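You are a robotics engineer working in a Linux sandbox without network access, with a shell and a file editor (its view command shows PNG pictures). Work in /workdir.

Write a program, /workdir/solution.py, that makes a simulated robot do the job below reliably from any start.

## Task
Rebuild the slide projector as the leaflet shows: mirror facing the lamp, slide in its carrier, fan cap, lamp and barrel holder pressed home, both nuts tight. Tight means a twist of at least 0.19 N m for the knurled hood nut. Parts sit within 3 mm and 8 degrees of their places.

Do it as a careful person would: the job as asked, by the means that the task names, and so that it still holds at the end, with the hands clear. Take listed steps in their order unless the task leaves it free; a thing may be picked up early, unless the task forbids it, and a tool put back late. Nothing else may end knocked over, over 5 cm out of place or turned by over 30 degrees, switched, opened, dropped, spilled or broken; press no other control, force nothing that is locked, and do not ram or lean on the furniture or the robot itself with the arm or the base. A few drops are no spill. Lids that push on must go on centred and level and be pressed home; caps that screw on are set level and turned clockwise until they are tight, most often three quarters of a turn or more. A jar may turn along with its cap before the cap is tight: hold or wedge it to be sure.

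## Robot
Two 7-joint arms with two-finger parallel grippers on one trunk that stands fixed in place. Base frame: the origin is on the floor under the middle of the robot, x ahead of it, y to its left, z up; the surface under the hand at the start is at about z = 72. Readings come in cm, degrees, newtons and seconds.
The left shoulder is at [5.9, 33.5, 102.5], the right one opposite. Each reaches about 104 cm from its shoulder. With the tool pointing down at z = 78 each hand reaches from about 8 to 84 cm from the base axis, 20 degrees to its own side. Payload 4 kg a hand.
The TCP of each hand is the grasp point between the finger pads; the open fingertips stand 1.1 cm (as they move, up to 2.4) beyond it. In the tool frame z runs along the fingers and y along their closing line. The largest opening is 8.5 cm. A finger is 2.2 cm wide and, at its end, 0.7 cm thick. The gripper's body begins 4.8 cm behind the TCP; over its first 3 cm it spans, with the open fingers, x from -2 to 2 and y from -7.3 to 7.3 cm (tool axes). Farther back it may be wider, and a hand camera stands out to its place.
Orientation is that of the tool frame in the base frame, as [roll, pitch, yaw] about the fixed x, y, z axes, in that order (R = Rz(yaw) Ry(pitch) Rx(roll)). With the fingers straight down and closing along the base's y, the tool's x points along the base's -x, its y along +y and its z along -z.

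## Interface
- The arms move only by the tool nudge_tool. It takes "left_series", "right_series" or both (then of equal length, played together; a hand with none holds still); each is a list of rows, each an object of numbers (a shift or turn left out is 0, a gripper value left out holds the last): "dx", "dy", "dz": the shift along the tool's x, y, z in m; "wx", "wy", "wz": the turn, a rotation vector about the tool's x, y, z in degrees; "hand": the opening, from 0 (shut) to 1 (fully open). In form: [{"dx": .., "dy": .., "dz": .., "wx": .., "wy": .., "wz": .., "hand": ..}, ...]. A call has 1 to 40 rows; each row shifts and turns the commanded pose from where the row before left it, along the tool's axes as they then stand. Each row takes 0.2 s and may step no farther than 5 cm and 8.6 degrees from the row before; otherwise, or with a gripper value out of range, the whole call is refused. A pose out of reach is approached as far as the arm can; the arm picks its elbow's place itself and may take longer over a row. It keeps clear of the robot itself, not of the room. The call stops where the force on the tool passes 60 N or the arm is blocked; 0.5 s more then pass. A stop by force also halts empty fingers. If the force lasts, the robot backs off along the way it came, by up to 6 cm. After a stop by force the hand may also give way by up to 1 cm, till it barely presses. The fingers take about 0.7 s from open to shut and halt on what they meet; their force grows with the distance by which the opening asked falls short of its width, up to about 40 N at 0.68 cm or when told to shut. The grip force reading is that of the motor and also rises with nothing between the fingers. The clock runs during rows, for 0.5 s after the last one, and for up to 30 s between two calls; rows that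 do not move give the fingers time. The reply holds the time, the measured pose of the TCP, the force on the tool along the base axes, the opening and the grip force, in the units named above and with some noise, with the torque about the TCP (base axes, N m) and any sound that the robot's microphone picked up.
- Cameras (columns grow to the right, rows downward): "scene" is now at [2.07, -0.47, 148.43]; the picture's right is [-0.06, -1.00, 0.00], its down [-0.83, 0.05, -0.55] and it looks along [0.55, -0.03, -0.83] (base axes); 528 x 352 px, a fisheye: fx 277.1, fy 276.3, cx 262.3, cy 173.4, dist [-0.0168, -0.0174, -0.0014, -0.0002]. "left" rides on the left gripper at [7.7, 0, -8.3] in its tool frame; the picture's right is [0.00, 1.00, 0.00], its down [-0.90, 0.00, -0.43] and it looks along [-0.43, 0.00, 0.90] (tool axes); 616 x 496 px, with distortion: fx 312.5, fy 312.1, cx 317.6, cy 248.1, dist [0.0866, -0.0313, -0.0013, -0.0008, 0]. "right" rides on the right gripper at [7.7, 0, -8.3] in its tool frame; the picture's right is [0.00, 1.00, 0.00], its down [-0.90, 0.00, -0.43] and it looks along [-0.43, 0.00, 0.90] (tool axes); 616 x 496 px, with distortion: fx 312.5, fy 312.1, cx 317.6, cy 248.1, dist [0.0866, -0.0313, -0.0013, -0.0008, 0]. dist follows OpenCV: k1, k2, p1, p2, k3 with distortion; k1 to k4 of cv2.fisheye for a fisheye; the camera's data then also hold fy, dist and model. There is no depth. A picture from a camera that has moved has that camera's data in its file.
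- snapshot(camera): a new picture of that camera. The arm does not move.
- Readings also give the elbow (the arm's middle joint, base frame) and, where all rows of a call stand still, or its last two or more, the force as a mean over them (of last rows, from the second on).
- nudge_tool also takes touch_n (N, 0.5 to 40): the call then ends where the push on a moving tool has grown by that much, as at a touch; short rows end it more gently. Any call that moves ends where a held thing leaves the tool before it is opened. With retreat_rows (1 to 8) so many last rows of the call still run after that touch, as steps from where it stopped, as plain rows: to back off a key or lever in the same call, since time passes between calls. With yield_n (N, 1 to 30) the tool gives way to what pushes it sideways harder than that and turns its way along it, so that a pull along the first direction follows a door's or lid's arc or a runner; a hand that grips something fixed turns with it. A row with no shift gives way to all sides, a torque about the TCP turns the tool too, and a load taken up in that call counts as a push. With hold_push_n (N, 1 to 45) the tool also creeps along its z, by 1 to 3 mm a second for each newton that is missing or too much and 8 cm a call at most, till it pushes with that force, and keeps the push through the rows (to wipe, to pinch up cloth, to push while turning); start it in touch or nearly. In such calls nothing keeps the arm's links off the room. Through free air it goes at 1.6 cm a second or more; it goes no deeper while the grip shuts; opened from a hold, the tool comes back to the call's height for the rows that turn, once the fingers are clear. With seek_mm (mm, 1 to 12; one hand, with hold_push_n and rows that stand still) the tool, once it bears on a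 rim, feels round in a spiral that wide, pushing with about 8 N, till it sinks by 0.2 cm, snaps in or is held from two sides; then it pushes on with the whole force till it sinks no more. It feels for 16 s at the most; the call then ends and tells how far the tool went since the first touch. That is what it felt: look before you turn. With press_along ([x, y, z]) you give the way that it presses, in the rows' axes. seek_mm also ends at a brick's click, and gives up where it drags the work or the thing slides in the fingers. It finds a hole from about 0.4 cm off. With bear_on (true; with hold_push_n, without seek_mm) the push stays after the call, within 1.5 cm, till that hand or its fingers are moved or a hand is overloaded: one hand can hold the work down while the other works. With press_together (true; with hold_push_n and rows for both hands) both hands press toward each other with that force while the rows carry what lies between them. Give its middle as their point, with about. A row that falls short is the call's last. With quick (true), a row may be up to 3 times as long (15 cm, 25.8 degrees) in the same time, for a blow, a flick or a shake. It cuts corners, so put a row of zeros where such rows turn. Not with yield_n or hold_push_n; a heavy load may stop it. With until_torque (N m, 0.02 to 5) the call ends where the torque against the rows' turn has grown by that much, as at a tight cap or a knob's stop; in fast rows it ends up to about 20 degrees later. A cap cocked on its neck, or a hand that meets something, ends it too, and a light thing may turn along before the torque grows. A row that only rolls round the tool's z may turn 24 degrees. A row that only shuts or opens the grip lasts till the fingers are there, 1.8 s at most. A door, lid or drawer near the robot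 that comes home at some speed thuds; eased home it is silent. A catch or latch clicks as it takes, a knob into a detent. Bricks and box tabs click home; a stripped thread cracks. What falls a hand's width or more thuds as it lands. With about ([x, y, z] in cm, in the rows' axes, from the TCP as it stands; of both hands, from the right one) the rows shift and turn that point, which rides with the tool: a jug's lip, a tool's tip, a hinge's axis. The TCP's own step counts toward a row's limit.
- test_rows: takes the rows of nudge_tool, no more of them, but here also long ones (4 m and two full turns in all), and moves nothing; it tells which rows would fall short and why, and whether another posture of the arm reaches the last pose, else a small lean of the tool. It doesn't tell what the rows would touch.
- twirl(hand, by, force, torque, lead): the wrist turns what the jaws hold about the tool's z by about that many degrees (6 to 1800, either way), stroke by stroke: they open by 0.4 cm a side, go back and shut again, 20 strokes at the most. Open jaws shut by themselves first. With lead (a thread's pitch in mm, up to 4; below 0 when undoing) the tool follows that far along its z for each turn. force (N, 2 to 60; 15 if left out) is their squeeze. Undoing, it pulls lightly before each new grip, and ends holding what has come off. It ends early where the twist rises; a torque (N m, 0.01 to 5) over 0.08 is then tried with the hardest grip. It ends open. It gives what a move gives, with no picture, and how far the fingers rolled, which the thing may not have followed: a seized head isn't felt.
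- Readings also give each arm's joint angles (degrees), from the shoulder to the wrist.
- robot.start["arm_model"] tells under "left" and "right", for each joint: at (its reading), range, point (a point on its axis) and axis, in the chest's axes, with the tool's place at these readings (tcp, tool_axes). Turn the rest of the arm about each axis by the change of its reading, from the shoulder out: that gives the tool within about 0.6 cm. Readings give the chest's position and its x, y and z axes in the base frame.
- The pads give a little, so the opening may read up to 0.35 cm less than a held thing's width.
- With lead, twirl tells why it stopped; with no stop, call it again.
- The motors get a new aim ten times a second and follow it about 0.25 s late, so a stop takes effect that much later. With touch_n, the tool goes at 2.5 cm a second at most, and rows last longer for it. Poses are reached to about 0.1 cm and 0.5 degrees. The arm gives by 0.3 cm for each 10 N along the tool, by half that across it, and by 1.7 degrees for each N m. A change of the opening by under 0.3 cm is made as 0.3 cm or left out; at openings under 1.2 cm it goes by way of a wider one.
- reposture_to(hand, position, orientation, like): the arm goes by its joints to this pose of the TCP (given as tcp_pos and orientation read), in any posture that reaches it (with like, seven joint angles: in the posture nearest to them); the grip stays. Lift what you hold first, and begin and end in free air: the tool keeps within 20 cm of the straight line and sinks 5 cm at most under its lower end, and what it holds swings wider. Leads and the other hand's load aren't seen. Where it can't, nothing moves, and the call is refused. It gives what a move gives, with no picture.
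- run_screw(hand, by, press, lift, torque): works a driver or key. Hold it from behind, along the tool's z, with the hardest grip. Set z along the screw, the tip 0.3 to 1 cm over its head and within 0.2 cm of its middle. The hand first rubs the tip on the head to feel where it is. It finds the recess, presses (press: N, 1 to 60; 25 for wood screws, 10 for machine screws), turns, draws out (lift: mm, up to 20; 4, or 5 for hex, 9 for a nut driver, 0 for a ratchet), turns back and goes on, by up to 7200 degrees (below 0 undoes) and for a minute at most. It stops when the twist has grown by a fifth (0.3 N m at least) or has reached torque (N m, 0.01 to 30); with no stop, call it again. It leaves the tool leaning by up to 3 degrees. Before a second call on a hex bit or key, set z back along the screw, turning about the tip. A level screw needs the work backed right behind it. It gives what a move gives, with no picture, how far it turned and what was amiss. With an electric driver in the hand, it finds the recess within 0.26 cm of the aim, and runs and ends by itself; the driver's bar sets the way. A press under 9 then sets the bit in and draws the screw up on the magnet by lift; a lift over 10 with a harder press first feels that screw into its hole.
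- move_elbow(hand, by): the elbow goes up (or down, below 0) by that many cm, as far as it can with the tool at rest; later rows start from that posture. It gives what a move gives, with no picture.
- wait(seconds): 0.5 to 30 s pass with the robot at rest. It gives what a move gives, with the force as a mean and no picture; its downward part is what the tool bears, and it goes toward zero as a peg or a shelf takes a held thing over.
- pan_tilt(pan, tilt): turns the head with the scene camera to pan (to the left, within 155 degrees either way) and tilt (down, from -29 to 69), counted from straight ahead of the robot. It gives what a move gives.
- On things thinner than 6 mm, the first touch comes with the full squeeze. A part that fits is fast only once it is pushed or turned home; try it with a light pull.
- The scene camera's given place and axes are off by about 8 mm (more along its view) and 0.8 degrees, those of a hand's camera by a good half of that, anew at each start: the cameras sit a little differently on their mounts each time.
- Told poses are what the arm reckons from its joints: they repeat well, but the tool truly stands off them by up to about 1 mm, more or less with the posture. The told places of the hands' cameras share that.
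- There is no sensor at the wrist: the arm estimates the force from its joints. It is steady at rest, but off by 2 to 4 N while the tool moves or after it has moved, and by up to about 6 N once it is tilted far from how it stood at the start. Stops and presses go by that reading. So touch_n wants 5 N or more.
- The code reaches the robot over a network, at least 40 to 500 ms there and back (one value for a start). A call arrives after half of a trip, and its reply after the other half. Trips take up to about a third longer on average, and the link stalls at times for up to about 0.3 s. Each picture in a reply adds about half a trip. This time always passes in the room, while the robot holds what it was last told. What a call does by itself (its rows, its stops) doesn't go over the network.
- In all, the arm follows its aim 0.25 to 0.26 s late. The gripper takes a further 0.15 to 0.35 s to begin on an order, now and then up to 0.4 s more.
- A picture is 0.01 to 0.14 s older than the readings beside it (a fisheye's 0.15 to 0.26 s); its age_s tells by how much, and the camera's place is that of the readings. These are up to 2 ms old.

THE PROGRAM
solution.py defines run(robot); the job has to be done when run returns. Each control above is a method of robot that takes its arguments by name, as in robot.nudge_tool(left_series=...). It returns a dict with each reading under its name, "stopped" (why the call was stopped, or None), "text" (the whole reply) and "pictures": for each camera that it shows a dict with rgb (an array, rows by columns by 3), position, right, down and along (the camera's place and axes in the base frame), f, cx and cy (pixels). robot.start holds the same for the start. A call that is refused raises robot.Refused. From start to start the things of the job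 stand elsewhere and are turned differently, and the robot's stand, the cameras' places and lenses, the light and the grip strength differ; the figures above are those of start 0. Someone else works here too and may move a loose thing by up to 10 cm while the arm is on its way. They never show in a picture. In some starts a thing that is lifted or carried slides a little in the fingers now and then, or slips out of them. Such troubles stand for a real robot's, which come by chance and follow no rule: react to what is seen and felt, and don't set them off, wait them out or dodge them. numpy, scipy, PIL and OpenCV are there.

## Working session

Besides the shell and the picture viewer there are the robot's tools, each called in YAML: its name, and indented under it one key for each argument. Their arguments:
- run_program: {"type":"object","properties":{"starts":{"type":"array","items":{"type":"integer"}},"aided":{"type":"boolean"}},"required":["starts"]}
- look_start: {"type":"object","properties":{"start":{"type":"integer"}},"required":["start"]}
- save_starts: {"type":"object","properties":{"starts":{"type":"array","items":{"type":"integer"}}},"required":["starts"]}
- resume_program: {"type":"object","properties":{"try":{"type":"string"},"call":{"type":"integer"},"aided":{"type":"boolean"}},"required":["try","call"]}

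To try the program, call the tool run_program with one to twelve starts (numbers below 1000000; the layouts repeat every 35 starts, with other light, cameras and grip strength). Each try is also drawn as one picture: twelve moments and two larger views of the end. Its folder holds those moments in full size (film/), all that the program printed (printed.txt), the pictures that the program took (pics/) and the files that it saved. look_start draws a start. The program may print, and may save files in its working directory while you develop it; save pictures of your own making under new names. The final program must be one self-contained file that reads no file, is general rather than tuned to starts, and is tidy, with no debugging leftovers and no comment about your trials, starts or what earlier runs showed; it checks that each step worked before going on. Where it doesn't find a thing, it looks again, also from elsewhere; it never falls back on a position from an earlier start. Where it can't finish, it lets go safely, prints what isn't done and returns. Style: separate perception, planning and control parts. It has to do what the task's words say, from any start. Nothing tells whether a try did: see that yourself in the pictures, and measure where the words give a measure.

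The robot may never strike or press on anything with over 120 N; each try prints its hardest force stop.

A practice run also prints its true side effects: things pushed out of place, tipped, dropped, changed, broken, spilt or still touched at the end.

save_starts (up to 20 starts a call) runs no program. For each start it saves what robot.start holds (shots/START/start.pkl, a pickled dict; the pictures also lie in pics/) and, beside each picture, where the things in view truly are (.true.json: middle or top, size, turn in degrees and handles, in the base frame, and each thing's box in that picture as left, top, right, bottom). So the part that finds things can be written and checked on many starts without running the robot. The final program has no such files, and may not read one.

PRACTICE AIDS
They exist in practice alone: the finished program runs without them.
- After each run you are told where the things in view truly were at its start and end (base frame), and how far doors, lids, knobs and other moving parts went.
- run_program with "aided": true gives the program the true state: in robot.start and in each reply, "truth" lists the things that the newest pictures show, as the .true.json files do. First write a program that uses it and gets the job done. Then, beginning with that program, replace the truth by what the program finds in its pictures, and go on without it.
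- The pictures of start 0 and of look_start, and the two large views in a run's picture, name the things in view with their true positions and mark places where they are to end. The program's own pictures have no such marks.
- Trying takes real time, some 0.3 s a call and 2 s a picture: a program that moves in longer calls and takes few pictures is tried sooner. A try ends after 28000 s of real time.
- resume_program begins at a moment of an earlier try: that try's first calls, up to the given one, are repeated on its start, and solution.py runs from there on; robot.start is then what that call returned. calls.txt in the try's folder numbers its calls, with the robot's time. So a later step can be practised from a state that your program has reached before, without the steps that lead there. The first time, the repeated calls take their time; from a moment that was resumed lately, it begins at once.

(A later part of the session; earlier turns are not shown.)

run_program:
  starts: [26,27,28,29,31,1,2,5,6,9,10,20]
  aided: true

```text
start 26: the program ran to its end; ended at 1907 s after 749 calls; force stops 0; side effects: none; picture: runs/027_start26/film.png
truly, at the start (base frame, cm): lamp mirror middle [56.2, 29.2, 75.7], turned -86.0 degrees; brass-framed lens middle [56.8, 19.9, 75.7], turned -86.0 degrees; green heat filter middle [56.0, 32.3, 75.7], turned -86.0 degrees; steel-framed lens middle [56.6, 23.0, 75.7], turned -86.0 degrees; fan wheel middle [42.3, -14.6, 73.2], turned 167.0 degrees; slide carrier middle [45.1, -3.8, 74.3], turned -14.0 degrees; colour slide middle [56.4, 26.1, 75.7], turned -86.0 degrees; lens barrel middle [68.8, -36.3, 74.2], turned -128.0 degrees; lamp hood middle [73.0, 17.1, 76.9], turned -89.0 degrees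; fan cap middle [49.8, -7.8, 72.6], turned 176.0 degrees; projector lamp middle [74.7, -6.8, 73.2], turned -22.0 degrees; barrel holder middle [62.6, -22.3, 73.7], turned -9.0 degrees; knurled hood nut middle [79.5, -24.5, 73.7], turned -5.0 degrees; lens rack middle [56.4, 26.1, 73.3], turned -86.0 degrees; lock lever middle [54.0, 47.4, 74.1], turned -90.0 degrees; projector base middle [59.3, 1.8, 77.9], turned -90.0 degrees
truly, at the end (base frame, cm): slide carrier middle [59.5, -5.0, 77.3], turned -90.0 degrees; colour slide middle [59.5, -5.1, 78.5], turned -90.0 degrees; lens barrel middle [59.5, -9.8, 78.5], turned -90.0 degrees; lamp hood middle [59.5, 6.0, 79.9], turned -90.0 degrees; barrel holder middle [59.5, -9.3, 78.6], turned -90.0 degrees; knurled hood nut middle [56.1, 12.8, 83.6], turned 39.0 degrees; glass globe middle [56.2, -56.0, 78.8], turned -90.0 degrees; lock lever middle [54.0, 47.4, 74.1], turned -90.0 degrees; lock bolt middle [54.0, 57.4, 74.8], turned -90.0 degrees; globe gasket middle [56.2, -46.2, 74.2], turned -90.0 degrees; lock parts board middle [59.5, 52.5, 72.9], turned -90.0 degrees; wire guard middle [66.0, -51.0, 79.7], turned -90.0 degrees; light base middle [61.8, -71.0, 75.9], turned -90.0 degrees; lens rack middle [56.4, 26.1, 73.3], turned -86.0 degrees; lock plate middle [57.8, 75.0, 76.1], turned -90.0 degrees
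Setback: the right arm stopped on its way.
The projector is rebuilt.

start 27: the program ran to its end; ended at 1565 s after 664 calls; force stops 0; side effects: none; picture: runs/027_start27/film.png
truly, at the start (base frame, cm): lamp mirror middle [56.3, 32.4, 75.7], turned -112.0 degrees; brass-framed lens middle [52.8, 23.8, 75.7], turned -112.0 degrees; green heat filter middle [57.4, 35.3, 75.7], turned -112.0 degrees; steel-framed lens middle [54.0, 26.6, 75.7], turned -112.0 degrees; fan wheel middle [38.5, -33.6, 73.2], turned -49.0 degrees; slide carrier middle [67.8, 9.4, 74.3], turned 48.0 degrees; colour slide middle [55.1, 29.5, 75.7], turned -112.0 degrees; lens barrel middle [76.5, -20.9, 74.2], turned 102.0 degrees; lamp hood middle [71.1, 27.1, 76.9], turned -87.0 degrees; fan cap middle [41.2, 5.1, 72.6], turned 36.0 degrees; projector lamp middle [85.2, -30.7, 73.2], turned -89.0 degrees; barrel holder middle [63.0, -35.1, 73.2], turned -90.0 degrees; knurled hood nut middle [71.5, -8.0, 72.7], turned 76.0 degrees; knurled hood nut middle [88.1, -26.6, 72.7], turned -52.0 degrees; lock cover screw middle [60.2, 51.0, 73.8], turned -90.0 degrees; lock cover screw middle [60.2, 46.0, 73.8], turned -90.0 degrees
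truly, at the end (base frame, cm): slide carrier middle [54.5, -5.1, 77.3], turned -90.0 degrees; colour slide middle [54.5, -5.0, 78.5], turned -90.0 degrees; lens barrel middle [54.6, -10.0, 78.5], turned -90.0 degrees; lamp hood middle [54.5, 6.0, 79.9], turned -90.0 degrees; barrel holder middle [54.6, -9.4, 78.6], turned -90.0 degrees; knurled hood nut middle [51.1, 12.8, 83.6], turned 79.0 degrees; knurled hood nut middle [57.9, 12.8, 83.6], turned 179.0 degrees; glass globe middle [51.2, -56.0, 78.8], turned -90.0 degrees; lock lever middle [49.0, 47.3, 74.1], turned -90.0 degrees; lock bolt middle [49.0, 57.4, 74.8], turned -90.0 degrees; globe gasket middle [51.2, -46.2, 74.2], turned -90.0 degrees; lever cap middle [54.5, 52.0, 73.6], turned -90.0 degrees; post cap middle [54.5, 46.5, 73.6], turned -90.0 degrees; relock plunger middle [54.5, 58.0, 74.1], turned -90.0 degrees; lock parts board middle [54.5, 52.5, 72.9], turned -90.0 degrees; wire guard middle [61.0, -51.0, 79.7], turned -90.0 degrees
The projector is rebuilt.

start 28: the program ran to its end; ended at 1620 s after 754 calls; force stops 0; side effects: none; picture: runs/027_start28/film.png
truly, at the start (base frame, cm): lamp mirror middle [58.0, 19.5, 75.7], turned -90.0 degrees; brass-framed lens middle [57.9, 10.2, 75.7], turned -90.0 degrees; green heat filter middle [58.0, 22.6, 75.7], turned -90.0 degrees; steel-framed lens middle [57.9, 13.3, 75.7], turned -90.0 degrees; fan wheel middle [71.5, -6.8, 73.2], turned 20.0 degrees; slide carrier middle [42.9, -41.9, 74.3], turned -172.0 degrees; colour slide middle [58.0, 16.4, 75.7], turned -90.0 degrees; lens barrel middle [49.6, -48.7, 74.2], turned -72.0 degrees; lamp hood middle [73.8, 10.3, 76.9], turned -86.0 degrees; fan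 cap middle [71.5, -19.6, 72.6], turned 28.0 degrees; projector lamp middle [48.3, -18.3, 73.2], turned -88.0 degrees; barrel holder middle [72.7, -43.7, 73.7], turned -152.0 degrees; knurled hood nut middle [50.5, -30.7, 72.7], turned -15.0 degrees; knurled hood nut middle [44.6, -29.6, 72.7], turned -100.0 degrees; projector base middle [59.3, -13.2, 77.9], turned -90.0 degrees; lens rack middle [58.0, 16.4, 73.3], turned -90.0 degrees
truly, at the end (base frame, cm): colour slide middle [59.6, -19.9, 78.5], turned -90.0 degrees; lens barrel middle [59.6, -24.7, 78.5], turned -90.0 degrees; lamp hood middle [59.6, -9.0, 79.9], turned -90.0 degrees; barrel holder middle [59.6, -24.3, 78.6], turned -90.0 degrees; knurled hood nut middle [56.1, -2.2, 83.6], turned -118.0 degrees; lock bolt middle [54.0, 42.4, 74.8], turned -90.0 degrees; globe gasket middle [56.2, -61.2, 74.2], turned -90.0 degrees; glass globe middle [56.2, -71.0, 78.8], turned -90.0 degrees; lock plate middle [57.8, 60.0, 76.1], turned -90.0 degrees; lock lever middle [54.0, 32.4, 74.1], turned -90.0 degrees; lock parts board middle [59.5, 37.5, 72.9], turned -90.0 degrees; wire guard middle [66.0, -66.0, 79.7], turned -90.0 degrees; steel lock wheel middle [55.0, 79.0, 74.0], turned -150.0 degrees; projector parts board middle [67.5, -39.6, 73.4], turned -84.0 degrees
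Setback: the slide carrier does not go in.
The projector is rebuilt.

start 29: the program ran to its end; ended at 1599 s after 688 calls; force stops 0; side effects: none; picture: runs/027_start29/film.png
truly, at the start (base frame, cm): lamp mirror middle [51.7, 19.3, 75.7], turned -94.0 degrees; brass-framed lens middle [51.1, 10.0, 75.7], turned -94.0 degrees; green heat filter middle [51.9, 22.4, 75.7], turned -94.0 degrees; steel-framed lens middle [51.3, 13.1, 75.7], turned -94.0 degrees; fan wheel middle [72.0, -5.7, 73.2], turned 132.0 degrees; slide carrier middle [75.0, -34.4, 74.3], turned 165.0 degrees; colour slide middle [51.5, 16.2, 75.7], turned -94.0 degrees; lens barrel middle [49.6, -33.3, 75.0], turned 175.0 degrees; lamp hood middle [71.9, 18.2, 76.9], turned 166.0 degrees; fan cap middle [41.0, 1.7, 72.6], turned -133.0 degrees; projector lamp middle [43.3, -20.9, 73.2], turned 2.0 degrees; barrel holder middle [49.3, -50.6, 72.7], turned -24.0 degrees; knurled hood nut middle [69.4, -21.8, 72.7], turned 60.0 degrees; knurled hood nut middle [39.6, -16.2, 72.7], turned -94.0 degrees; projector base middle [54.3, -13.2, 77.9], turned -90.0 degrees; lock lever middle [49.0, 32.4, 74.1], turned -90.0 degrees
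truly, at the end (base frame, cm): lens barrel middle [54.6, -24.9, 78.5], turned -90.0 degrees; lamp hood middle [54.6, -9.0, 79.9], turned -90.0 degrees; barrel holder middle [54.6, -24.4, 78.6], turned -90.0 degrees; knurled hood nut middle [51.2, -2.2, 83.6], turned 41.0 degrees; knurled hood nut middle [58.0, -2.2, 83.6], turned -146.0 degrees; lock bolt middle [49.0, 42.4, 74.8], turned -90.0 degrees; globe gasket middle [51.2, -61.2, 74.2], turned -90.0 degrees; lock plate middle [52.8, 60.0, 76.1], turned -90.0 degrees; glass globe middle [51.2, -71.0, 78.8], turned -90.0 degrees; lock lever middle [49.0, 32.4, 74.1], turned -90.0 degrees; lock parts board middle [54.5, 37.5, 72.9], turned -90.0 degrees; post cap middle [54.5, 31.5, 73.6], turned -90.0 degrees; wire guard middle [61.0, -66.0, 79.7], turned -90.0 degrees; projector parts board middle [60.2, -39.0, 73.4], turned -93.0 degrees; lock cover middle [67.2, 63.0, 75.9], turned -90.0 degrees; steel lock wheel middle [50.0, 79.0, 74.0], turned -150.0 degrees
The projector is rebuilt.

start 31: the program ran to its end; ended at 1680 s after 726 calls; force stops 0; side effects: none; picture: runs/027_start31/film.png
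truly, at the start (base frame, cm): lamp mirror middle [61.0, 31.6, 75.7], turned -124.0 degrees; brass-framed lens middle [55.9, 23.8, 75.7], turned -124.0 degrees; green heat filter middle [62.8, 34.2, 75.7], turned -124.0 degrees; steel-framed lens middle [57.6, 26.4, 75.7], turned -124.0 degrees; fan wheel middle [46.9, -5.4, 73.2], turned 23.0 degrees; slide carrier middle [71.9, -37.0, 74.3], turned -131.0 degrees; colour slide middle [59.3, 29.0, 75.7], turned -124.0 degrees; lens barrel middle [71.2, 9.5, 74.2], turned -1.0 degrees; lamp hood middle [74.6, 22.5, 76.9], turned -91.0 degrees; fan cap middle [47.3, -15.9, 72.6], turned -57.0 degrees; projector lamp middle [50.8, -34.7, 73.2], turned -67.0 degrees; barrel holder middle [76.5, -11.3, 73.3], turned 134.0 degrees; knurled hood nut middle [58.1, -34.3, 72.7], turned 104.0 degrees; knurled hood nut middle [86.6, -29.1, 72.7], turned 143.0 degrees; lens rack middle [59.3, 29.0, 73.3], turned -124.0 degrees; lock lever middle [54.0, 47.4, 74.1], turned -90.0 degrees
truly, at the end (base frame, cm): slide carrier middle [59.5, -5.0, 77.3], turned -90.0 degrees; colour slide middle [59.5, -5.0, 78.5], turned -90.0 degrees; lens barrel middle [59.6, -9.9, 78.5], turned -90.0 degrees; lamp hood middle [59.5, 6.0, 79.9], turned -90.0 degrees; barrel holder middle [59.5, -9.4, 78.6], turned -90.0 degrees; knurled hood nut middle [62.9, 12.8, 83.6], turned 166.0 degrees; knurled hood nut middle [56.1, 12.8, 83.6], turned -56.0 degrees; glass globe middle [56.2, -56.0, 78.8], turned -90.0 degrees; lock lever middle [54.0, 47.4, 74.1], turned -90.0 degrees; lock bolt middle [54.0, 57.4, 74.8], turned -90.0 degrees; globe gasket middle [56.2, -46.2, 74.2], turned -90.0 degrees; post cap middle [59.5, 46.5, 73.6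], turned -90.0 degrees; lock parts board middle [59.5, 52.5, 72.9], turned -90.0 degrees; wire guard middle [66.0, -51.0, 79.7], turned -90.0 degrees; light base middle [61.8, -71.0, 75.9], turned -90.0 degrees; lens rack middle [59.3, 29.0, 73.3], turned -124.0 degrees
The projector is rebuilt.

start 1: the program ran to its end; ended at 1742 s after 702 calls; force stops 0; side effects: none; picture: runs/027_start1/film.png
truly, at the start (base frame, cm): lamp mirror middle [58.0, 37.0, 75.7], turned -116.0 degrees; brass-framed lens middle [54.0, 28.7, 75.7], turned -116.0 degrees; green heat filter middle [59.4, 39.8, 75.7], turned -116.0 degrees; steel-framed lens middle [55.3, 31.5, 75.7], turned -116.0 degrees; fan wheel middle [73.9, 12.1, 73.2], turned -134.0 degrees; slide carrier middle [48.4, -24.0, 74.3], turned 99.0 degrees; colour slide middle [56.7, 34.3, 75.7], turned -116.0 degrees; lens barrel middle [66.3, -17.3, 75.2], turned -35.0 degrees; lamp hood middle [79.3, 35.0, 76.9], turned 109.0 degrees; fan cap middle [43.1, 17.4, 72.6], turned 21.0 degrees; projector lamp middle [81.1, -27.3, 73.2], turned 95.0 degrees; barrel holder middle [67.8, -6.7, 72.7], turned -4.0 degrees; knurled hood nut middle [79.6, -32.4, 72.7], turned -105.0 degrees; knurled hood nut middle [34.2, -8.7, 72.7], turned -31.0 degrees; lens rack middle [56.7, 34.3, 73.3], turned -116.0 degrees; projector base middle [59.3, 6.7, 77.9], turned -90.0 degrees
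truly, at the end (base frame, cm): slide carrier middle [59.5, 0.0, 77.3], turned 90.0 degrees; colour slide middle [59.5, 0.0, 78.5], turned -90.0 degrees; lens barrel middle [59.5, -4.9, 78.5], turned -90.0 degrees; lamp hood middle [59.6, 11.0, 79.9], turned -90.0 degrees; barrel holder middle [59.5, -4.4, 78.6], turned -90.0 degrees; knurled hood nut middle [56.1, 17.8, 83.6], turned 173.0 degrees; knurled hood nut middle [62.9, 17.8, 83.6], turned -25.0 degrees; glass globe middle [56.2, -51.0, 78.8], turned -90.0 degrees; lock lever middle [54.0, 52.3, 74.1], turned -90.0 degrees; lock bolt middle [54.0, 62.4, 74.8], turned -90.0 degrees; globe gasket middle [56.2, -41.2, 74.2], turned -90.0 degrees; lock parts board middle [59.5, 57.5, 72.9], turned -90.0 degrees; wire guard middle [66.0, -46.0, 79.7], turned -90.0 degrees; lens rack middle [56.7, 34.2, 73.3], turned -116.0 degrees; light base middle [61.8, -66.0, 75.9], turned -90.0 degrees; light parts board middle [61.2, -66.0, 73.6], turned -90.0 degrees
Setback: the fan cap is not in the fingers.
The projector is rebuilt.

start 2: the program ran to its end; ended at 1589 s after 683 calls; force stops 0; side effects: none; picture: runs/027_start2/film.png
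truly, at the start (base frame, cm): lamp mirror middle [50.9, 23.2, 75.7], turned -85.0 degrees; brass-framed lens middle [51.6, 13.9, 75.7], turned -85.0 degrees; green heat filter middle [50.6, 26.3, 75.7], turned -85.0 degrees; steel-framed lens middle [51.4, 17.0, 75.7], turned -85.0 degrees; fan wheel middle [46.1, -42.3, 73.2], turned 136.0 degrees; slide carrier middle [40.1, -36.2, 74.3], turned -90.0 degrees; colour slide middle [51.1, 20.1, 75.7], turned -85.0 degrees; lens barrel middle [75.8, -30.8, 75.6], turned -96.0 degrees; lamp hood middle [75.6, 19.9, 76.9], turned 62.0 degrees; fan cap middle [43.0, -26.6, 72.6], turned 106.0 degrees; projector lamp middle [69.9, -14.9, 73.2], turned -171.0 degrees; barrel holder middle [69.6, -44.4, 73.5], turned -65.0 degrees; knurled hood nut middle [77.5, -18.8, 72.7], turned -16.0 degrees; knurled hood nut middle [59.6, -33.2, 73.7], turned -152.0 degrees; lens rack middle [51.1, 20.1, 73.3], turned -85.0 degrees; lock lever middle [54.0, 37.3, 74.1], turned -90.0 degrees
truly, at the end (base frame, cm): colour slide middle [59.5, -15.0, 78.5], turned -90.0 degrees; lens barrel middle [59.5, -19.9, 78.5], turned -90.0 degrees; lamp hood middle [59.6, -4.0, 79.9], turned -90.0 degrees; barrel holder middle [59.5, -19.4, 78.6], turned -90.0 degrees; knurled hood nut middle [56.1, 2.8, 83.6], turned -172.0 degrees; lock bolt middle [54.0, 47.4, 74.8], turned -90.0 degrees; glass globe middle [56.2, -66.0, 78.8], turned -90.0 degrees; globe gasket middle [56.2, -56.2, 74.2], turned -90.0 degrees; lock lever middle [54.0, 37.3, 74.1], turned -90.0 degrees; lock parts board middle [59.5, 42.5, 72.9], turned -90.0 degrees; lock plate middle [57.8, 65.0, 76.1], turned -90.0 degrees; wire guard middle [66.0, -61.0, 79.7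], turned -90.0 degrees; lens rack middle [51.1, 20.1, 73.3], turned -85.0 degrees
The projector is rebuilt.

start 5: the program ran to its end; ended at 1479 s after 608 calls; force stops 0; side effects: none; picture: runs/027_start5/film.png
truly, at the start (base frame, cm): lamp mirror middle [53.8, 29.7, 75.7], turned -105.0 degrees; brass-framed lens middle [51.4, 20.8, 75.7], turned -105.0 degrees; green heat filter middle [54.7, 32.7, 75.7], turned -105.0 degrees; steel-framed lens middle [52.2, 23.8, 75.7], turned -105.0 degrees; fan wheel middle [60.3, -41.4, 73.2], turned 175.0 degrees; slide carrier middle [41.8, -29.0, 74.3], turned 72.0 degrees; colour slide middle [53.0, 26.8, 75.7], turned -105.0 degrees; lens barrel middle [43.6, -7.5, 74.2], turned -175.0 degrees; lamp hood middle [67.3, 25.3, 76.9], turned -91.0 degrees; fan cap middle [54.5, -23.9, 73.6], turned -111.0 degrees; projector lamp middle [47.0, -41.1, 73.2], turned 73.0 degrees; barrel holder middle [72.5, -14.2, 72.7], turned 156.0 degrees; knurled hood nut middle [66.6, -1.1, 72.7], turned 111.0 degrees; knurled hood nut middle [43.5, -21.4, 72.7], turned -24.0 degrees; post cap middle [54.5, 41.5, 73.6], turned -90.0 degrees; lock cover screw middle [60.2, 41.0, 73.8], turned -90.0 degrees
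truly, at the end (base frame, cm): slide carrier middle [54.5, -10.0, 77.3], turned 90.0 degrees; colour slide middle [54.5, -10.0, 78.5], turned -90.0 degrees; lens barrel middle [54.4, -14.9, 78.5], turned -90.0 degrees; lamp hood middle [54.5, 1.0, 79.9], turned -90.0 degrees; barrel holder middle [54.5, -14.4, 78.6], turned -90.0 degrees; knurled hood nut middle [51.1, 7.8, 83.6], turned 88.0 degrees; glass globe middle [51.2, -61.0, 78.8], turned -90.0 degrees; lock bolt middle [49.0, 52.4, 74.8], turned -90.0 degrees; globe gasket middle [51.2, -51.2, 74.2], turned -90.0 degrees; lock lever middle [49.0, 42.3, 74.1], turned -90.0 degrees; lock parts board middle [54.5, 47.5, 72.9], turned -90.0 degrees; wire guard middle [61.0, -56.0, 79.7], turned -90.0 degrees; lock plate middle [52.8, 70.0, 76.1], turned -90.0 degrees; lens rack middle [53.0, 26.8, 73.3], turned -105.0 degrees; light base middle [56.8, -76.0, 75.9], turned -90.0 degrees; red cross-head screwdriver middle [67.8, 50.0, 73.5], turned -90.0 degrees
The projector is rebuilt.

start 6: the program ran to its end; ended at 1591 s after 680 calls; force stops 0; side effects: none; picture: runs/027_start6/film.png
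truly, at the start (base frame, cm): lamp mirror middle [56.4, 20.4, 75.7], turned -83.0 degrees; brass-framed lens middle [57.5, 11.2, 75.7], turned -83.0 degrees; green heat filter middle [56.0, 23.5, 75.7], turned -83.0 degrees; steel-framed lens middle [57.1, 14.3, 75.7], turned -83.0 degrees; fan wheel middle [76.2, -18.4, 73.2], turned -82.0 degrees; slide carrier middle [53.9, -0.7, 74.3], turned 151.0 degrees; colour slide middle [56.8, 17.4, 75.7], turned -83.0 degrees; lens barrel middle [78.2, -5.9, 74.2], turned -39.0 degrees; lamp hood middle [92.5, 20.8, 76.9], turned -15.0 degrees; fan cap middle [50.9, -33.3, 72.6], turned 163.0 degrees; projector lamp middle [54.8, -40.0, 73.2], turned 150.0 degrees; barrel holder middle [69.8, -47.3, 72.7], turned -110.0 degrees; knurled hood nut middle [72.3, -41.6, 73.7], turned -69.0 degrees; lens rack middle [56.8, 17.4, 73.3], turned -83.0 degrees; projector base middle [64.3, -8.2, 77.9], turned -90.0 degrees; projector parts board middle [71.7, -34.1, 73.4], turned -89.0 degrees
truly, at the end (base frame, cm): slide carrier middle [64.5, -15.0, 77.3], turned -90.0 degrees; colour slide middle [64.5, -15.0, 78.5], turned -90.0 degrees; lens barrel middle [64.4, -19.8, 78.5], turned -90.0 degrees; lamp hood middle [64.5, -4.0, 79.9], turned -90.0 degrees; barrel holder middle [64.5, -19.4, 78.6], turned -90.0 degrees; knurled hood nut middle [67.9, 2.8, 83.6], turned 72.0 degrees; lock bolt middle [59.0, 47.4, 74.8], turned -90.0 degrees; glass globe middle [61.2, -66.0, 78.8], turned -90.0 degrees; globe gasket middle [61.2, -56.2, 74.2], turned -90.0 degrees; lock lever middle [59.0, 37.4, 74.1], turned -90.0 degrees; lock plate middle [62.8, 65.0, 76.1], turned -90.0 degrees; lock parts board middle [64.5,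 42.5, 72.9], turned -90.0 degrees; wire guard middle [71.0, -61.0, 79.7], turned -90.0 degrees
The projector is rebuilt.

start 9: the program ran to its end; ended at 1781 s after 806 calls; force stops 0; side effects: none; picture: runs/027_start9/film.png
truly, at the start (base frame, cm): lamp mirror middle [48.7, 31.7, 75.7], turned -112.0 degrees; brass-framed lens middle [45.2, 23.1, 75.7], turned -112.0 degrees; green heat filter middle [49.8, 34.6, 75.7], turned -112.0 degrees; steel-framed lens middle [46.4, 25.9, 75.7], turned -112.0 degrees; fan wheel middle [39.0, -28.3, 73.2], turned 140.0 degrees; slide carrier middle [80.0, -38.3, 74.3], turned 98.0 degrees; colour slide middle [47.5, 28.8, 75.7], turned -112.0 degrees; lens barrel middle [50.5, -23.1, 74.2], turned -120.0 degrees; lamp hood middle [71.9, 31.0, 76.9], turned -92.0 degrees; fan cap middle [56.2, -36.1, 72.6], turned 108.0 degrees; projector lamp middle [78.9, -4.8, 73.2], turned 40.0 degrees; barrel holder middle [83.2, -31.2, 72.7], turned 105.0 degrees; knurled hood nut middle [48.3, -7.2, 72.7], turned -167.0 degrees; knurled hood nut middle [72.2, -2.7, 72.7], turned -125.0 degrees; projector parts board middle [66.0, -24.2, 73.4], turned -90.0 degrees; projector base middle [59.3, 1.8, 77.9], turned -90.0 degrees
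truly, at the end (base frame, cm): slide carrier middle [59.5, -5.0, 77.3], turned -90.0 degrees; colour slide middle [59.6, -5.0, 78.5], turned -90.0 degrees; lens barrel middle [59.5, -10.0, 78.5], turned -90.0 degrees; lamp hood middle [59.5, 6.0, 79.9], turned -90.0 degrees; barrel holder middle [59.5, -9.4, 78.6], turned -90.0 degrees; glass globe middle [56.2, -56.0, 78.8], turned -90.0 degrees; lock lever middle [54.0, 47.4, 74.1], turned -90.0 degrees; lock bolt middle [54.0, 57.4, 74.8], turned -90.0 degrees; globe gasket middle [56.2, -46.2, 74.2], turned -90.0 degrees; lock parts board middle [59.5, 52.5, 72.9], turned -90.0 degrees; lens rack middle [47.5, 28.8, 73.3], turned -112.0 degrees; wire guard middle [66.0, -51.0, 79.7], turned -90.0 degrees; light base middle [61.8, -71.0, 75.9], turned -90.0 degrees; lock plate middle [57.8, 75.0, 76.1], turned -90.0 degrees
The projector is rebuilt.

start 10: the program ran to its end; ended at 1748 s after 650 calls; force stops 0; side effects: none; picture: runs/027_start10/film.png
truly, at the start (base frame, cm): lamp mirror middle [53.3, 35.9, 75.7], turned -82.0 degrees; brass-framed lens middle [54.6, 26.7, 75.7], turned -82.0 degrees; green heat filter middle [52.8, 38.9, 75.7], turned -82.0 degrees; steel-framed lens middle [54.2, 29.7, 75.7], turned -82.0 degrees; fan wheel middle [86.9, -28.6, 73.2], turned -68.0 degrees; slide carrier middle [47.0, 10.1, 74.3], turned -77.0 degrees; colour slide middle [53.7, 32.8, 75.7], turned -82.0 degrees; lens barrel middle [71.2, 1.0, 74.2], turned -36.0 degrees; lamp hood middle [71.5, 30.5, 76.9], turned -81.0 degrees; fan cap middle [69.0, 15.3, 72.6], turned 180.0 degrees; projector lamp middle [76.3, -10.1, 73.2], turned -93.0 degrees; barrel holder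 middle [70.4, -34.3, 73.5], turned -44.0 degrees; knurled hood nut middle [42.1, 0.4, 72.7], turned -118.0 degrees; knurled hood nut middle [56.2, -23.7, 73.7], turned -15.0 degrees; projector base middle [59.3, 1.7, 77.9], turned -90.0 degrees; lock lever middle [54.0, 47.3, 74.1], turned -90.0 degrees
truly, at the end (base frame, cm): green heat filter middle [59.5, 0.1, 78.5], turned -90.0 degrees; steel-framed lens middle [59.5, -2.1, 78.5], turned -90.0 degrees; slide carrier middle [59.5, -5.0, 77.3], turned 90.0 degrees; colour slide middle [59.5, -5.1, 78.5], turned -90.0 degrees; lens barrel middle [59.6, -9.8, 78.5], turned -90.0 degrees; lamp hood middle [59.4, 6.0, 79.9], turned -90.0 degrees; barrel holder middle [59.5, -9.4, 78.6], turned -90.0 degrees; knurled hood nut middle [56.1, 12.8, 83.6], turned -24.0 degrees; glass globe middle [56.2, -56.0, 78.8], turned -90.0 degrees; lock lever middle [54.0, 47.3, 74.1], turned -90.0 degrees; lock bolt middle [54.0, 57.4, 74.8], turned -90.0 degrees; globe gasket middle [56.2, -46.2, 74.2], turned -90.0 degrees; lock parts board middle [59.5, 52.5, 72.9], turned -90.0 degrees; lens rack middle [53.7, 32.8, 73.3], turned -82.0 degrees; wire guard middle [66.0, -51.0, 79.7], turned -90.0 degrees; light base middle [61.8, -71.0, 75.9], turned -90.0 degrees
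The projector is rebuilt.

start 20: the program ran to its end; ended at 1700 s after 640 calls; force stops 0; side effects: none; picture: runs/027_start20/film.png
truly, at the start (base frame, cm): lamp mirror middle [44.2, 27.0, 75.7], turned -67.0 degrees; brass-framed lens middle [47.8, 18.4, 75.7], turned -67.0 degrees; green heat filter middle [43.0, 29.8, 75.7], turned -67.0 degrees; steel-framed lens middle [46.6, 21.2, 75.7], turned -67.0 degrees; fan wheel middle [34.7, -3.8, 73.2], turned 3.0 degrees; slide carrier middle [65.2, 0.8, 74.3], turned 2.0 degrees; colour slide middle [45.4, 24.1, 75.7], turned -67.0 degrees; lens barrel middle [64.6, -40.4, 74.2], turned -30.0 degrees; lamp hood middle [68.9, 18.0, 76.9], turned -89.0 degrees; fan cap middle [36.6, -26.2, 72.6], turned 75.0 degrees; projector lamp middle [52.1, -38.3, 73.8], turned -55.0 degrees; barrel holder middle [42.4, -38.8, 72.7], turned 35.0 degrees; knurled hood nut middle [67.9, -8.7, 72.7], turned 160.0 degrees; knurled hood nut middle [40.9, -9.3, 72.7], turned -84.0 degrees; lens rack middle [45.4, 24.1, 73.3], turned -67.0 degrees; projector base middle [54.3, -3.2, 77.9], turned -90.0 degrees
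truly, at the end (base frame, cm): slide carrier middle [54.5, -10.0, 77.3], turned -90.0 degrees; colour slide middle [54.5, -10.1, 78.5], turned -90.0 degrees; lens barrel middle [54.6, -14.8, 78.5], turned -90.0 degrees; lamp hood middle [54.5, 1.0, 79.9], turned -90.0 degrees; barrel holder middle [54.5, -14.4, 78.6], turned -90.0 degrees; knurled hood nut middle [51.1, 7.8, 83.6], turned 167.0 degrees; knurled hood nut middle [57.9, 7.8, 83.6], turned -118.0 degrees; glass globe middle [51.2, -61.0, 78.8], turned -90.0 degrees; lock bolt middle [49.0, 52.4, 74.8], turned -90.0 degrees; globe gasket middle [51.2, -51.2, 74.2], turned -90.0 degrees; lock lever middle [49.0, 42.4, 74.1], turned -90.0 degrees; lock parts board middle [54.5, 47.5, 72.9], turned -90.0 degrees; wire guard middle [61.0, -56.0, 79.7], turned -90.0 degrees; lock plate middle [52.8, 70.0, 76.1], turned -90.0 degrees; lens rack middle [45.4, 24.1, 73.3], turned -67.0 degrees; light base middle [56.8, -76.0, 75.9], turned -90.0 degrees
Setback: the fan wheel is not in the fingers.
The projector is rebuilt.
```

```bash
cd /workdir; cat dev/lg.sh dev/st.sh; grep -n -B14 -A14 "SETBACK the right arm stopped" runs/027_start26/log.txt | cut -c1-230
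```

```text
#!/bin/bash
# lg.sh run [from-pattern] : compact log
grep -v "^\[[0-9]* [0-9]*\]     [lr] \(repost\|nudge_\) [0-9]*  d.*gap [0-9.]* *$" /workdir/runs/$1/log.txt | awk -v p="$2" 'p==""||$0~p{f=1} f' | sed 's/np.float64//g;s/  */ /g;s/the force on the tool changed.*/touch/' | cut -c1-${3:-230}
#!/bin/bash
# st.sh prefix : setbacks and end of each run
for d in /workdir/runs/$1*; do echo "## $(basename $d) $(tail -n1 $d/log.txt | cut -c1-80)"; awk '/\] == /{s=$0;sub(/.*== /,"",s);sub(/ real.*/,"",s)} /SETBACK|Error|seek_mm/{l=$0; if(l~/seek_mm/) l=$1 " " $2 " seek"; print "   " s ": " substr(l,1,110)}' $d/log.txt | head -${2:-12}; done
723-[682 1764]   near sup 0.69 seen 1421 col 0.50 ft 1.0 m 0.66 [39.42  0.06 72.84 -0.1  91.68 -0.08]
724-[682 1764]  located barrel holder [39.42  0.06 72.79 -0.01 90.    0.01] off goal [-18.61   9.37  -5.81] 120.0 true-fit [ 0.01 -0.16 -0.09]
725-[682 1764]  plan True ('right', np.float64(6.6), np.float64(6.36), 'lean 30 cam +0.5 hd -180', 'lean 60 cam -0.9 hd -90')
726-[682 1764]  - grasp
727-[683 1771]     r repost 0  d [ 1.74  0.03 -2.28] miss [ 0.01 -0.01 -0.01 -0.17 -0.1   0.19] F [ 0.7  0.  -0.7] gap 8.51 
728-[685 1772]   refine [685] sup 0.64 seen 772 col 0.52 ft 1.0 m 0.60 [ 0.04 -0.01  0.01  0.17  0.32 -0.24]
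729-[686 1774]     r nudge_ 1  d [0.   0.   0.01] miss [ 0.   -0.02 -0.02 -0.17 -0.1   0.19] F [ 0.6 -0.1 -0.7] gap 7.6 
730-[687 1777]     r nudge_ 4 {'touch_n': 12} d [ 0.03  0.02 -4.77] miss [-0.01  0.02  0.01 -0.26  0.   -0.12] F [-0.2 -0.7 -0.8] gap 7.6 
731-[688 1779]     r nudge_ 5 {'touch_n': 7} d [ 0.01  0.02 -1.21] miss [ 0.    0.04 -0.   -0.26  0.   -0.12] F [ 0.  -1.6 -0.5] gap 7.6 
732-[689 1781]     r nudge_ 1  d [-0.03 -0.01  0.03] miss [-0.03  0.03  0.03 -0.   -0.1  -0.07] F [-0.1 -1.2 -0.6] gap 6.41 
733-[690 1784]     r nudge_ 3 {'touch_n': 14} d [ 0.05 -0.02  4.45] miss [ 0.02  0.01 -0.02 -0.   -0.1  -0.07] F [ 1.  -0.8 -1.4] gap 6.41 
734-[692 1784]   hand v692 sup 0.74 seen 999 col 0.36 ft 1.0 m 0.60 [-0.02 -0.01 -0.01 -0.21  0.02  0.02] true-fit [-0.07 -0.05 -0.06]
735-[692 1784]  - insert
736-[693 1787]     r nudge_ 4  d [ 0.01  0.02 12.01] miss [ 0.01  0.02 -0.13  0.09  0.2  -0.25] F [ 0.4 -0.9 -0.9] gap 1.31 the held thing left the tool; the commanded pose is now the  heard=thud
737:[693 1787] !! SETBACK the right arm stopped on its way
738-[693 1787]  - clear_hand
739-[694 1789]     r nudge_ 1  d [-0.02 -0.01  0.  ] miss [-0.02 -0.01  0.    0.    0.    0.1 ] F [ 0.1 -0.8 -0.8] gap 7.07 
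740-[695 1790]     r nudge_ 3  d [ 0.01 -0.02  4.09] miss [-0.01 -0.03  0.09  0.09 -0.    0.05] F [ 1.4 -0.2 -1.2] gap 7.07 
741-[695 1790] == barrel holder real 1102
742-[696 1792]     r nudge_ 1  d [ 0.    0.   -0.05] miss [-0.01 -0.03  0.04  0.    0.    0.1 ] F [ 1.5 -0.4 -1.3] gap 8.51 
743-[697 1795]     r repost 0  d [ -1.67   0.05 -12.33] miss [ 0.01  0.03  0.03 -0.    0.    0.3 ] F [ 1.2 -0.5 -0.4] gap 8.51 
744-[700 1803]     r repost 0  d [ 1.25  2.19 -0.29] miss [0.06 0.05 0.04 0.23 0.21 0.15] F [ 1.2  0.2 -1.1] gap 8.51 
745-[702 1804]   refine [699, 702] sup 0.75 seen 1506 col 0.47 ft 1.0 m 0.70 [-0.21  0.24  0.08  0.02 -0.09  0.48]
746-[702 1804]   near sup 0.76 seen 1510 col 0.47 ft 1.0 m 0.71 [39.3   0.34 72.74  0.36 90.04  0.07]
747-[702 1804]  located barrel holder [39.3   0.34 72.74  0.14 90.   -0.14] off goal [-18.73   9.64  -5.86] 119.9 true-fit [ 0.03 -0.13 -0.04]
748-[702 1804]  plan True ('right', np.float64(7.1), np.float64(6.36), 'lean 30 cam +0.5 hd 180', 'lean 60 cam -0.9 hd -90')
749-[702 1804]  - grasp
750-[703 1813]     r repost 0  d [-0.77 -1.97 -1.89] miss [ 0.   -0.03  0.03 -0.17 -0.1  -0.12] F [ 0.8 -0.9 -0.5] gap 8.51 
751-[705 1814]   refine [705] sup 0.69 seen 807 col 0.53 ft 1.0 m 0.66 [ 0.03 -0.01  0.05  0.22  0.21 -0.11]
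```

```bash
cd /workdir; grep -n "== slide carrier" runs/027_start28/log.txt; awk '/== slide carrier/{f=1} /== slide real/{f=0} f' runs/027_start28/log.txt | cut -c1-210 | grep -v "nudge_ 1  d" | head -70
```

```text
505:[474 1170] == slide carrier real 828
631:[591 1336] == slide carrier real 963
670:[627 1393] == slide carrier real 994
[474 1170] == slide carrier real 828
[475 1173]     r repost 0  d [-11.58 -40.9   -7.82] miss [0.05 0.01 0.06 0.1  0.2  0.08] F [0.6 1.8 2.6] gap 8.48 
[478 1178]     r repost 0  d [-2.39 -2.43 -0.03] miss [ 0.05 -0.05  0.02 -0.1  -0.2  -0.03] F [0.1 1.2 1.6] gap 8.48 
[480 1179]   refine [477, 480] sup 0.81 seen 1573 col 0.34 ft 1.0 m 0.65 [ 0.01  0.11  0.03  0.92  0.02 -0.13]
[480 1179]   near sup 0.81 seen 1565 col 0.34 ft 1.0 m 0.65 [ 42.9  -41.86  72.08   0.25   0.2    7.47]
[480 1179]   refine [477, 480] sup 0.63 seen 1309 col 0.63 ft 1.0 m 0.66 [ 0.05  0.53  0.78  9.89  6.37 -3.39]
[480 1179]   near sup 0.64 seen 1111 col 0.61 ft 1.0 m 0.67 [ 48.64 -45.84  74.09  56.12  71.77 -53.12]
[480 1179]  located slide carrier [ 42.91 -41.87  72.08   0.     0.     7.47] off goal [-16.64 -21.87  -2.92] 82.6 true-fit [-0.01 -0.03 -0.  ]
[480 1179]  plan True ('right', np.float64(2.0), np.float64(6.36), 'lean 0 cam -0.0 hd 7', 'lean 0 cam -0.0 hd 90')
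[480 1179]  - grasp
[481 1185]     r repost 0  d [-0.6   2.4  -0.58] miss [ 0.05  0.    0.04 -0.21  0.07 -0.27] F [-0.4 -0.4  1. ] gap 8.48 
[483 1186]   refine [483] sup 0.84 seen 789 col 0.38 ft 1.0 m 0.68 [-0.03  0.01 -0.01  0.27  0.54 -0.05]
[485 1189]     r nudge_ 4 {'touch_n': 12} d [-0.05  0.01 -4.8 ] miss [-0.01  0.01  0.03 -0.13  0.19  0.28] F [-2.6  0.3  2.7] gap 7.57 
[486 1191]     r nudge_ 5 {'touch_n': 7} d [ 0.06 -0.03 -1.22] miss [ 0.05 -0.02  0.01 -0.13  0.19  0.28] F [-0.6 -1.3  1.3] gap 7.57 
[488 1195]     r nudge_ 3 {'touch_n': 14} d [0.   0.01 3.97] miss [ 0.01  0.   -0.01 -0.12  0.19 -0.12] F [-1.3 -1.  -0.2] gap 6.39 
[490 1196]   hand v490 sup 0.85 seen 1204 col 0.31 ft 1.0 m 0.66 [-0.02 -0.01 -0.01  0.03 -0.24 -0.15] true-fit [ 0.01 -0.05 -0.06]
[490 1196]  - insert
[491 1197]     r nudge_ 3  d [-0.02  0.01  9.4 ] miss [-0.02  0.01  0.04 -0.1  -0.01  0.  ] F [-0.2  0.1 -0.7] gap 6.39 
[492 1201]     r repost 0  d [17.34 21.34  0.01] miss [ 0.07  0.04  0.05 -0.11 -0.04 -0.13] F [-2.9 -2.1  1.1] gap 6.39 
[494 1202]   hand v494 sup 0.79 seen 1202 col 0.36 ft 1.0 m 0.64 [-0.01  0.   -0.    0.05 -0.06 -0.02] true-fit [-0.01  0.   -0.01]
[494 1202]   base sup 0.72 seen 635 col 0.00 ft 1.0 m 0.33 [ 0.02  0.03 -0.    0.   -0.    0.02]
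[495 1205]     r nudge_ 5 {'touch_n': 12} d [-0.04  0.03 -7.19] miss [ 0.    0.   -0.   -0.17  0.   -0.13] F [-1.7  0.8  3.1] gap 6.39 
[497 1206]   hand v497 sup 0.35 seen 1201 col -0.56 ft 1.0 m 0.00 [-0.    0.   -0.01 -0.03  0.11  0.04] true-fit [ 0.02 -0.01 -0.63]
[497 1206]   base sup 0.73 seen 1131 col 0.00 ft 1.0 m 0.35 [ 0.   -0.    0.01 -0.   -0.   -0.01]
[499 1210]     r nudge_ 13 {'touch_n': 7} d [-0.01  0.   -2.17] miss [ 0.04  0.    0.97 -0.07  0.   -0.21] F [ 0.1 -0.3  5.3] gap 6.39 the force on the tool changed by as much as was asked; the c
[499 1210]   part in base frame [ 6.8   0.04  3.69 -0.   -0.07 -0.21]
[500 1213]     r nudge_ 12 {'hold_push_n': 14} d [ 0.01  0.01 -0.02] miss None F [-2.8 -1.3 13.7] gap 6.39  right_mean force=[-2.57, -1.22, 13.04]
[501 1214]     r nudge_ 2  d [-0.03 -0.03  1.79] miss [-0.03 -0.03 -0.56  0.    0.    0.  ] F [ 0.1  1.2 -0.5] gap 6.39 
[503 1215]   hand v503 sup 0.20 seen 1201 col -0.70 ft 1.0 m 0.00 [-0.06  0.04 -0.04  0.06  0.01  0.05] true-fit [-0.02  0.06 -0.62]
[505 1219]     r nudge_ 13 {'touch_n': 7} d [-0.07  0.09 -2.22] miss [-0.04  0.07  0.93  0.43 -0.1   0.18] F [1.2 1.1 2.6] gap 6.39 the force on the tool changed by as much as was asked; the c
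[505 1219]   part in base frame [ 6.82 -0.03  3.65  0.1   0.43  0.18]
[506 1222]     r nudge_ 12 {'hold_push_n': 14} d [0.08 0.01 0.02] miss None F [-4.4  1.2 13.1] gap 6.39  right_mean force=[-4.1, 1.22, 12.92]
[507 1223]     r nudge_ 2  d [-0.06 -0.02  1.71] miss [-0.06 -0.02 -0.64  0.4  -0.1  -0.  ] F [ 0.1  2.  -2.3] gap 6.39 
[509 1224]   hand v509 sup 0.20 seen 1201 col -0.69 ft 1.0 m 0.00 [-0.06  0.04 -0.04  0.06  0.01  0.06] true-fit [ 0.01  0.08 -0.63]
[511 1229]     r nudge_ 13 {'touch_n': 7} d [-0.05 -0.07 -2.02] miss [-0.05 -0.06  0.96 -0.57  0.   -0.21] F [-1.6 -0.5  2.9] gap 6.39 the force on the tool changed by as much as was asked; the c
[511 1229]   part in base frame [ 6.77 -0.05  3.67 -0.01 -0.57 -0.22]
[512 1232]     r nudge_ 12 {'hold_push_n': 14} d [ 0.09 -0.02 -0.04] miss None F [-2.7 -1.7 12.5] gap 6.39  right_mean force=[-3.98, -2.34, 12.71]
[513 1233]     r nudge_ 2  d [-0.05  0.03  1.76] miss [-0.05  0.03 -0.62 -0.2   0.   -0.1 ] F [-1.4 -0.4 -0.9] gap 6.39 
[515 1233]   hand v515 sup 0.19 seen 1201 col -0.75 ft 1.0 m 0.00 [-0.07  0.04 -0.05  0.13  0.01 -0.09] true-fit [-0.09  0.1  -0.61]
[517 1237]     r nudge_ 13 {'touch_n': 7} d [ 0.01 -0.06 -2.17] miss [-0.07  0.01  0.96  0.13  0.   -0.11] F [-1.2 -0.3  4.5] gap 6.39 the force on the tool changed by as much as was asked; the c
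[517 1237]   part in base frame [ 6.78  0.06  3.68 -0.    0.13 -0.11]
[518 1240]     r nudge_ 12 {'hold_push_n': 14} d [ 0.01  0.01 -0.01] miss None F [-3.8 -1.2 13.3] gap 6.39  right_mean force=[-3.94, -1.25, 13.13]
[519 1241]     r nudge_ 2  d [-0.02  0.02  1.85] miss [-0.02  0.02 -0.5  -0.1   0.   -0.  ] F [-1.5  1.7 -1. ] gap 6.39 
[521 1242]   hand v521 sup 0.20 seen 1201 col -0.71 ft 1.0 m 0.00 [-0.04  0.   -0.03  0.07  0.02  0.  ] true-fit [-0.02  0.06 -0.57]
[523 1246]     r nudge_ 13 {'touch_n': 7} d [ 0.04 -0.06 -2.09] miss [ 0.09  0.    0.95  0.13  0.   -0.11] F [-1.   1.6  2.4] gap 6.39 the force on the tool changed by as much as was asked; the c
[523 1246]   part in base frame [ 6.79 -0.04  3.67 -0.    0.13 -0.11]
[524 1249]     r nudge_ 12 {'hold_push_n': 14} d [ 0.05  0.02 -0.02] miss None F [-2.7  0.3 13.3] gap 6.39  right_mean force=[-3.38, 0.43, 12.83]
[525 1250]     r nudge_ 2  d [-0.06  0.    1.72] miss [-0.06  0.   -0.65 -0.1   0.   -0.  ] F [-2.   0.8 -1.6] gap 6.39 
[527 1251]   hand v527 sup 0.18 seen 1201 col -0.74 ft 1.0 m 0.00 [-0.06  0.04 -0.04  0.08  0.01  0.03] true-fit [-0.06  0.09 -0.68]
[529 1253]     r nudge_ 13 {'touch_n': 7} d [ 0.1   0.05 -0.16] miss [-0.02  0.07  2.87  0.23  0.5   0.39] F [ 0.3 -0.8  2.7] gap 6.39 the force on the tool changed by as much as was asked; the c
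[529 1253]   part in base frame [ 6.84  0.06  5.59 -0.5   0.23  0.39]
[530 1256]     r nudge_ 12 {'hold_push_n': 14} d [-0.04  0.01 -1.93] miss None F [-7.   0.8 14. ] gap 6.39  right_mean force=[-3.2, 2.18, 7.25]
[531 1257]     r nudge_ 2  d [0.01 0.01 1.62] miss [ 0.01  0.01 -0.74 -0.1   0.1  -0.1 ] F [ 0.5  2.1 -1.2] gap 6.39 
[533 1258]   hand v533 sup 0.19 seen 1201 col -0.75 ft 1.0 m 0.00 [-0.03 -0.   -0.02  0.06  0.01 -0.02] true-fit [-0.04  0.04 -0.61]
[535 1262]     r nudge_ 13 {'touch_n': 7} d [-0.05  0.26 -2.23] miss [ 0.07  0.06  0.93  0.33 -0.1   0.18] F [0.  2.2 2. ] gap 6.39 the force on the tool changed by as much as was asked; the c
[535 1262]   part in base frame [ 6.84 -0.05  3.65  0.1   0.33  0.18]
[536 1265]     r nudge_ 12 {'hold_push_n': 14} d [ 0.03  0.02 -0.01] miss None F [-2.9  2.8 13.6] gap 6.39  right_mean force=[-2.96, 2.87, 12.76]
[537 1266]     r nudge_ 2  d [ 0.   -0.02  1.53] miss [ 0.   -0.02 -0.85 -0.1   0.1   0.2 ] F [-0.1  3.6 -2.3] gap 6.39 
[539 1267]   hand v539 sup 0.19 seen 1201 col -0.73 ft 1.0 m 0.00 [-0.06  0.04 -0.04  0.08  0.    0.01] true-fit [-0.08  0.1  -0.63]
[541 1270]     r nudge_ 13 {'touch_n': 7} d [ 0.02  0.16 -0.32] miss [-0.06 -0.11  2.92 -0.37  0.   -0.31] F [-0.3  0.8  0.3] gap 6.39 the force on the tool changed by as much as was asked; the c
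[541 1270]   part in base frame [ 6.81  0.07  5.63 -0.   -0.37 -0.32]
[542 1273]     r nudge_ 12 {'hold_push_n': 14} d [-0.02 -0.03 -1.97] miss None F [-3.7  0.2 14.1] gap 6.39  right_mean force=[-2.26, 0.48, 7.8]
[543 1274]     r nudge_ 2  d [-0.02  0.02  1.62] miss [-0.02  0.02 -0.73 -0.1   0.    0.  ] F [-1.8  0.5 -0.2] gap 6.39 
[545 1274]   hand v545 sup 0.20 seen 1201 col -0.74 ft 1.0 m 0.00 [-0.06  0.04 -0.04  0.1   0.01 -0.04] true-fit [-0.05  0.14 -0.62]
[547 1278]     r nudge_ 13 {'touch_n': 7} d [ 0.04 -0.05 -2.19] miss [ 0.08 -0.08  0.96 -0.07  0.    0.29] F [-0.7 -0.4  2.6] gap 6.39 the force on the tool changed by as much as was asked; the c
[547 1278]   part in base frame [ 6.75 -0.05  3.68 -0.   -0.07  0.29]
[548 1281]     r nudge_ 12 {'hold_push_n': 14} d [ 0.03  0.   -0.02] miss None F [-2.9 -2.5 13.9] gap 6.39  right_mean force=[-3.0, -2.49, 12.95]
[549 1282]     r nudge_ 2  d [-0.05  0.01  1.67] miss [-0.05  0.01 -0.69 -0.1  -0.2  -0.  ] F [ 1.1 -2.3 -4.5] gap 6.39 
[551 1283]   hand v551 sup 0.20 seen 1201 col -0.74 ft 1.0 m 0.00 [-0.07  0.05 -0.04  0.06  0.01  0.01] true-fit [-0.05  0.09 -0.59]
[553 1286]     r nudge_ 13 {'touch_n': 7} d [-0.04  0.07 -0.19] miss [-0.02  0.11  2.95  0.53  0.2  -0.01] F [0.2 2.4 0.8] gap 6.39 the force on the tool changed by as much as was asked; the c
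```

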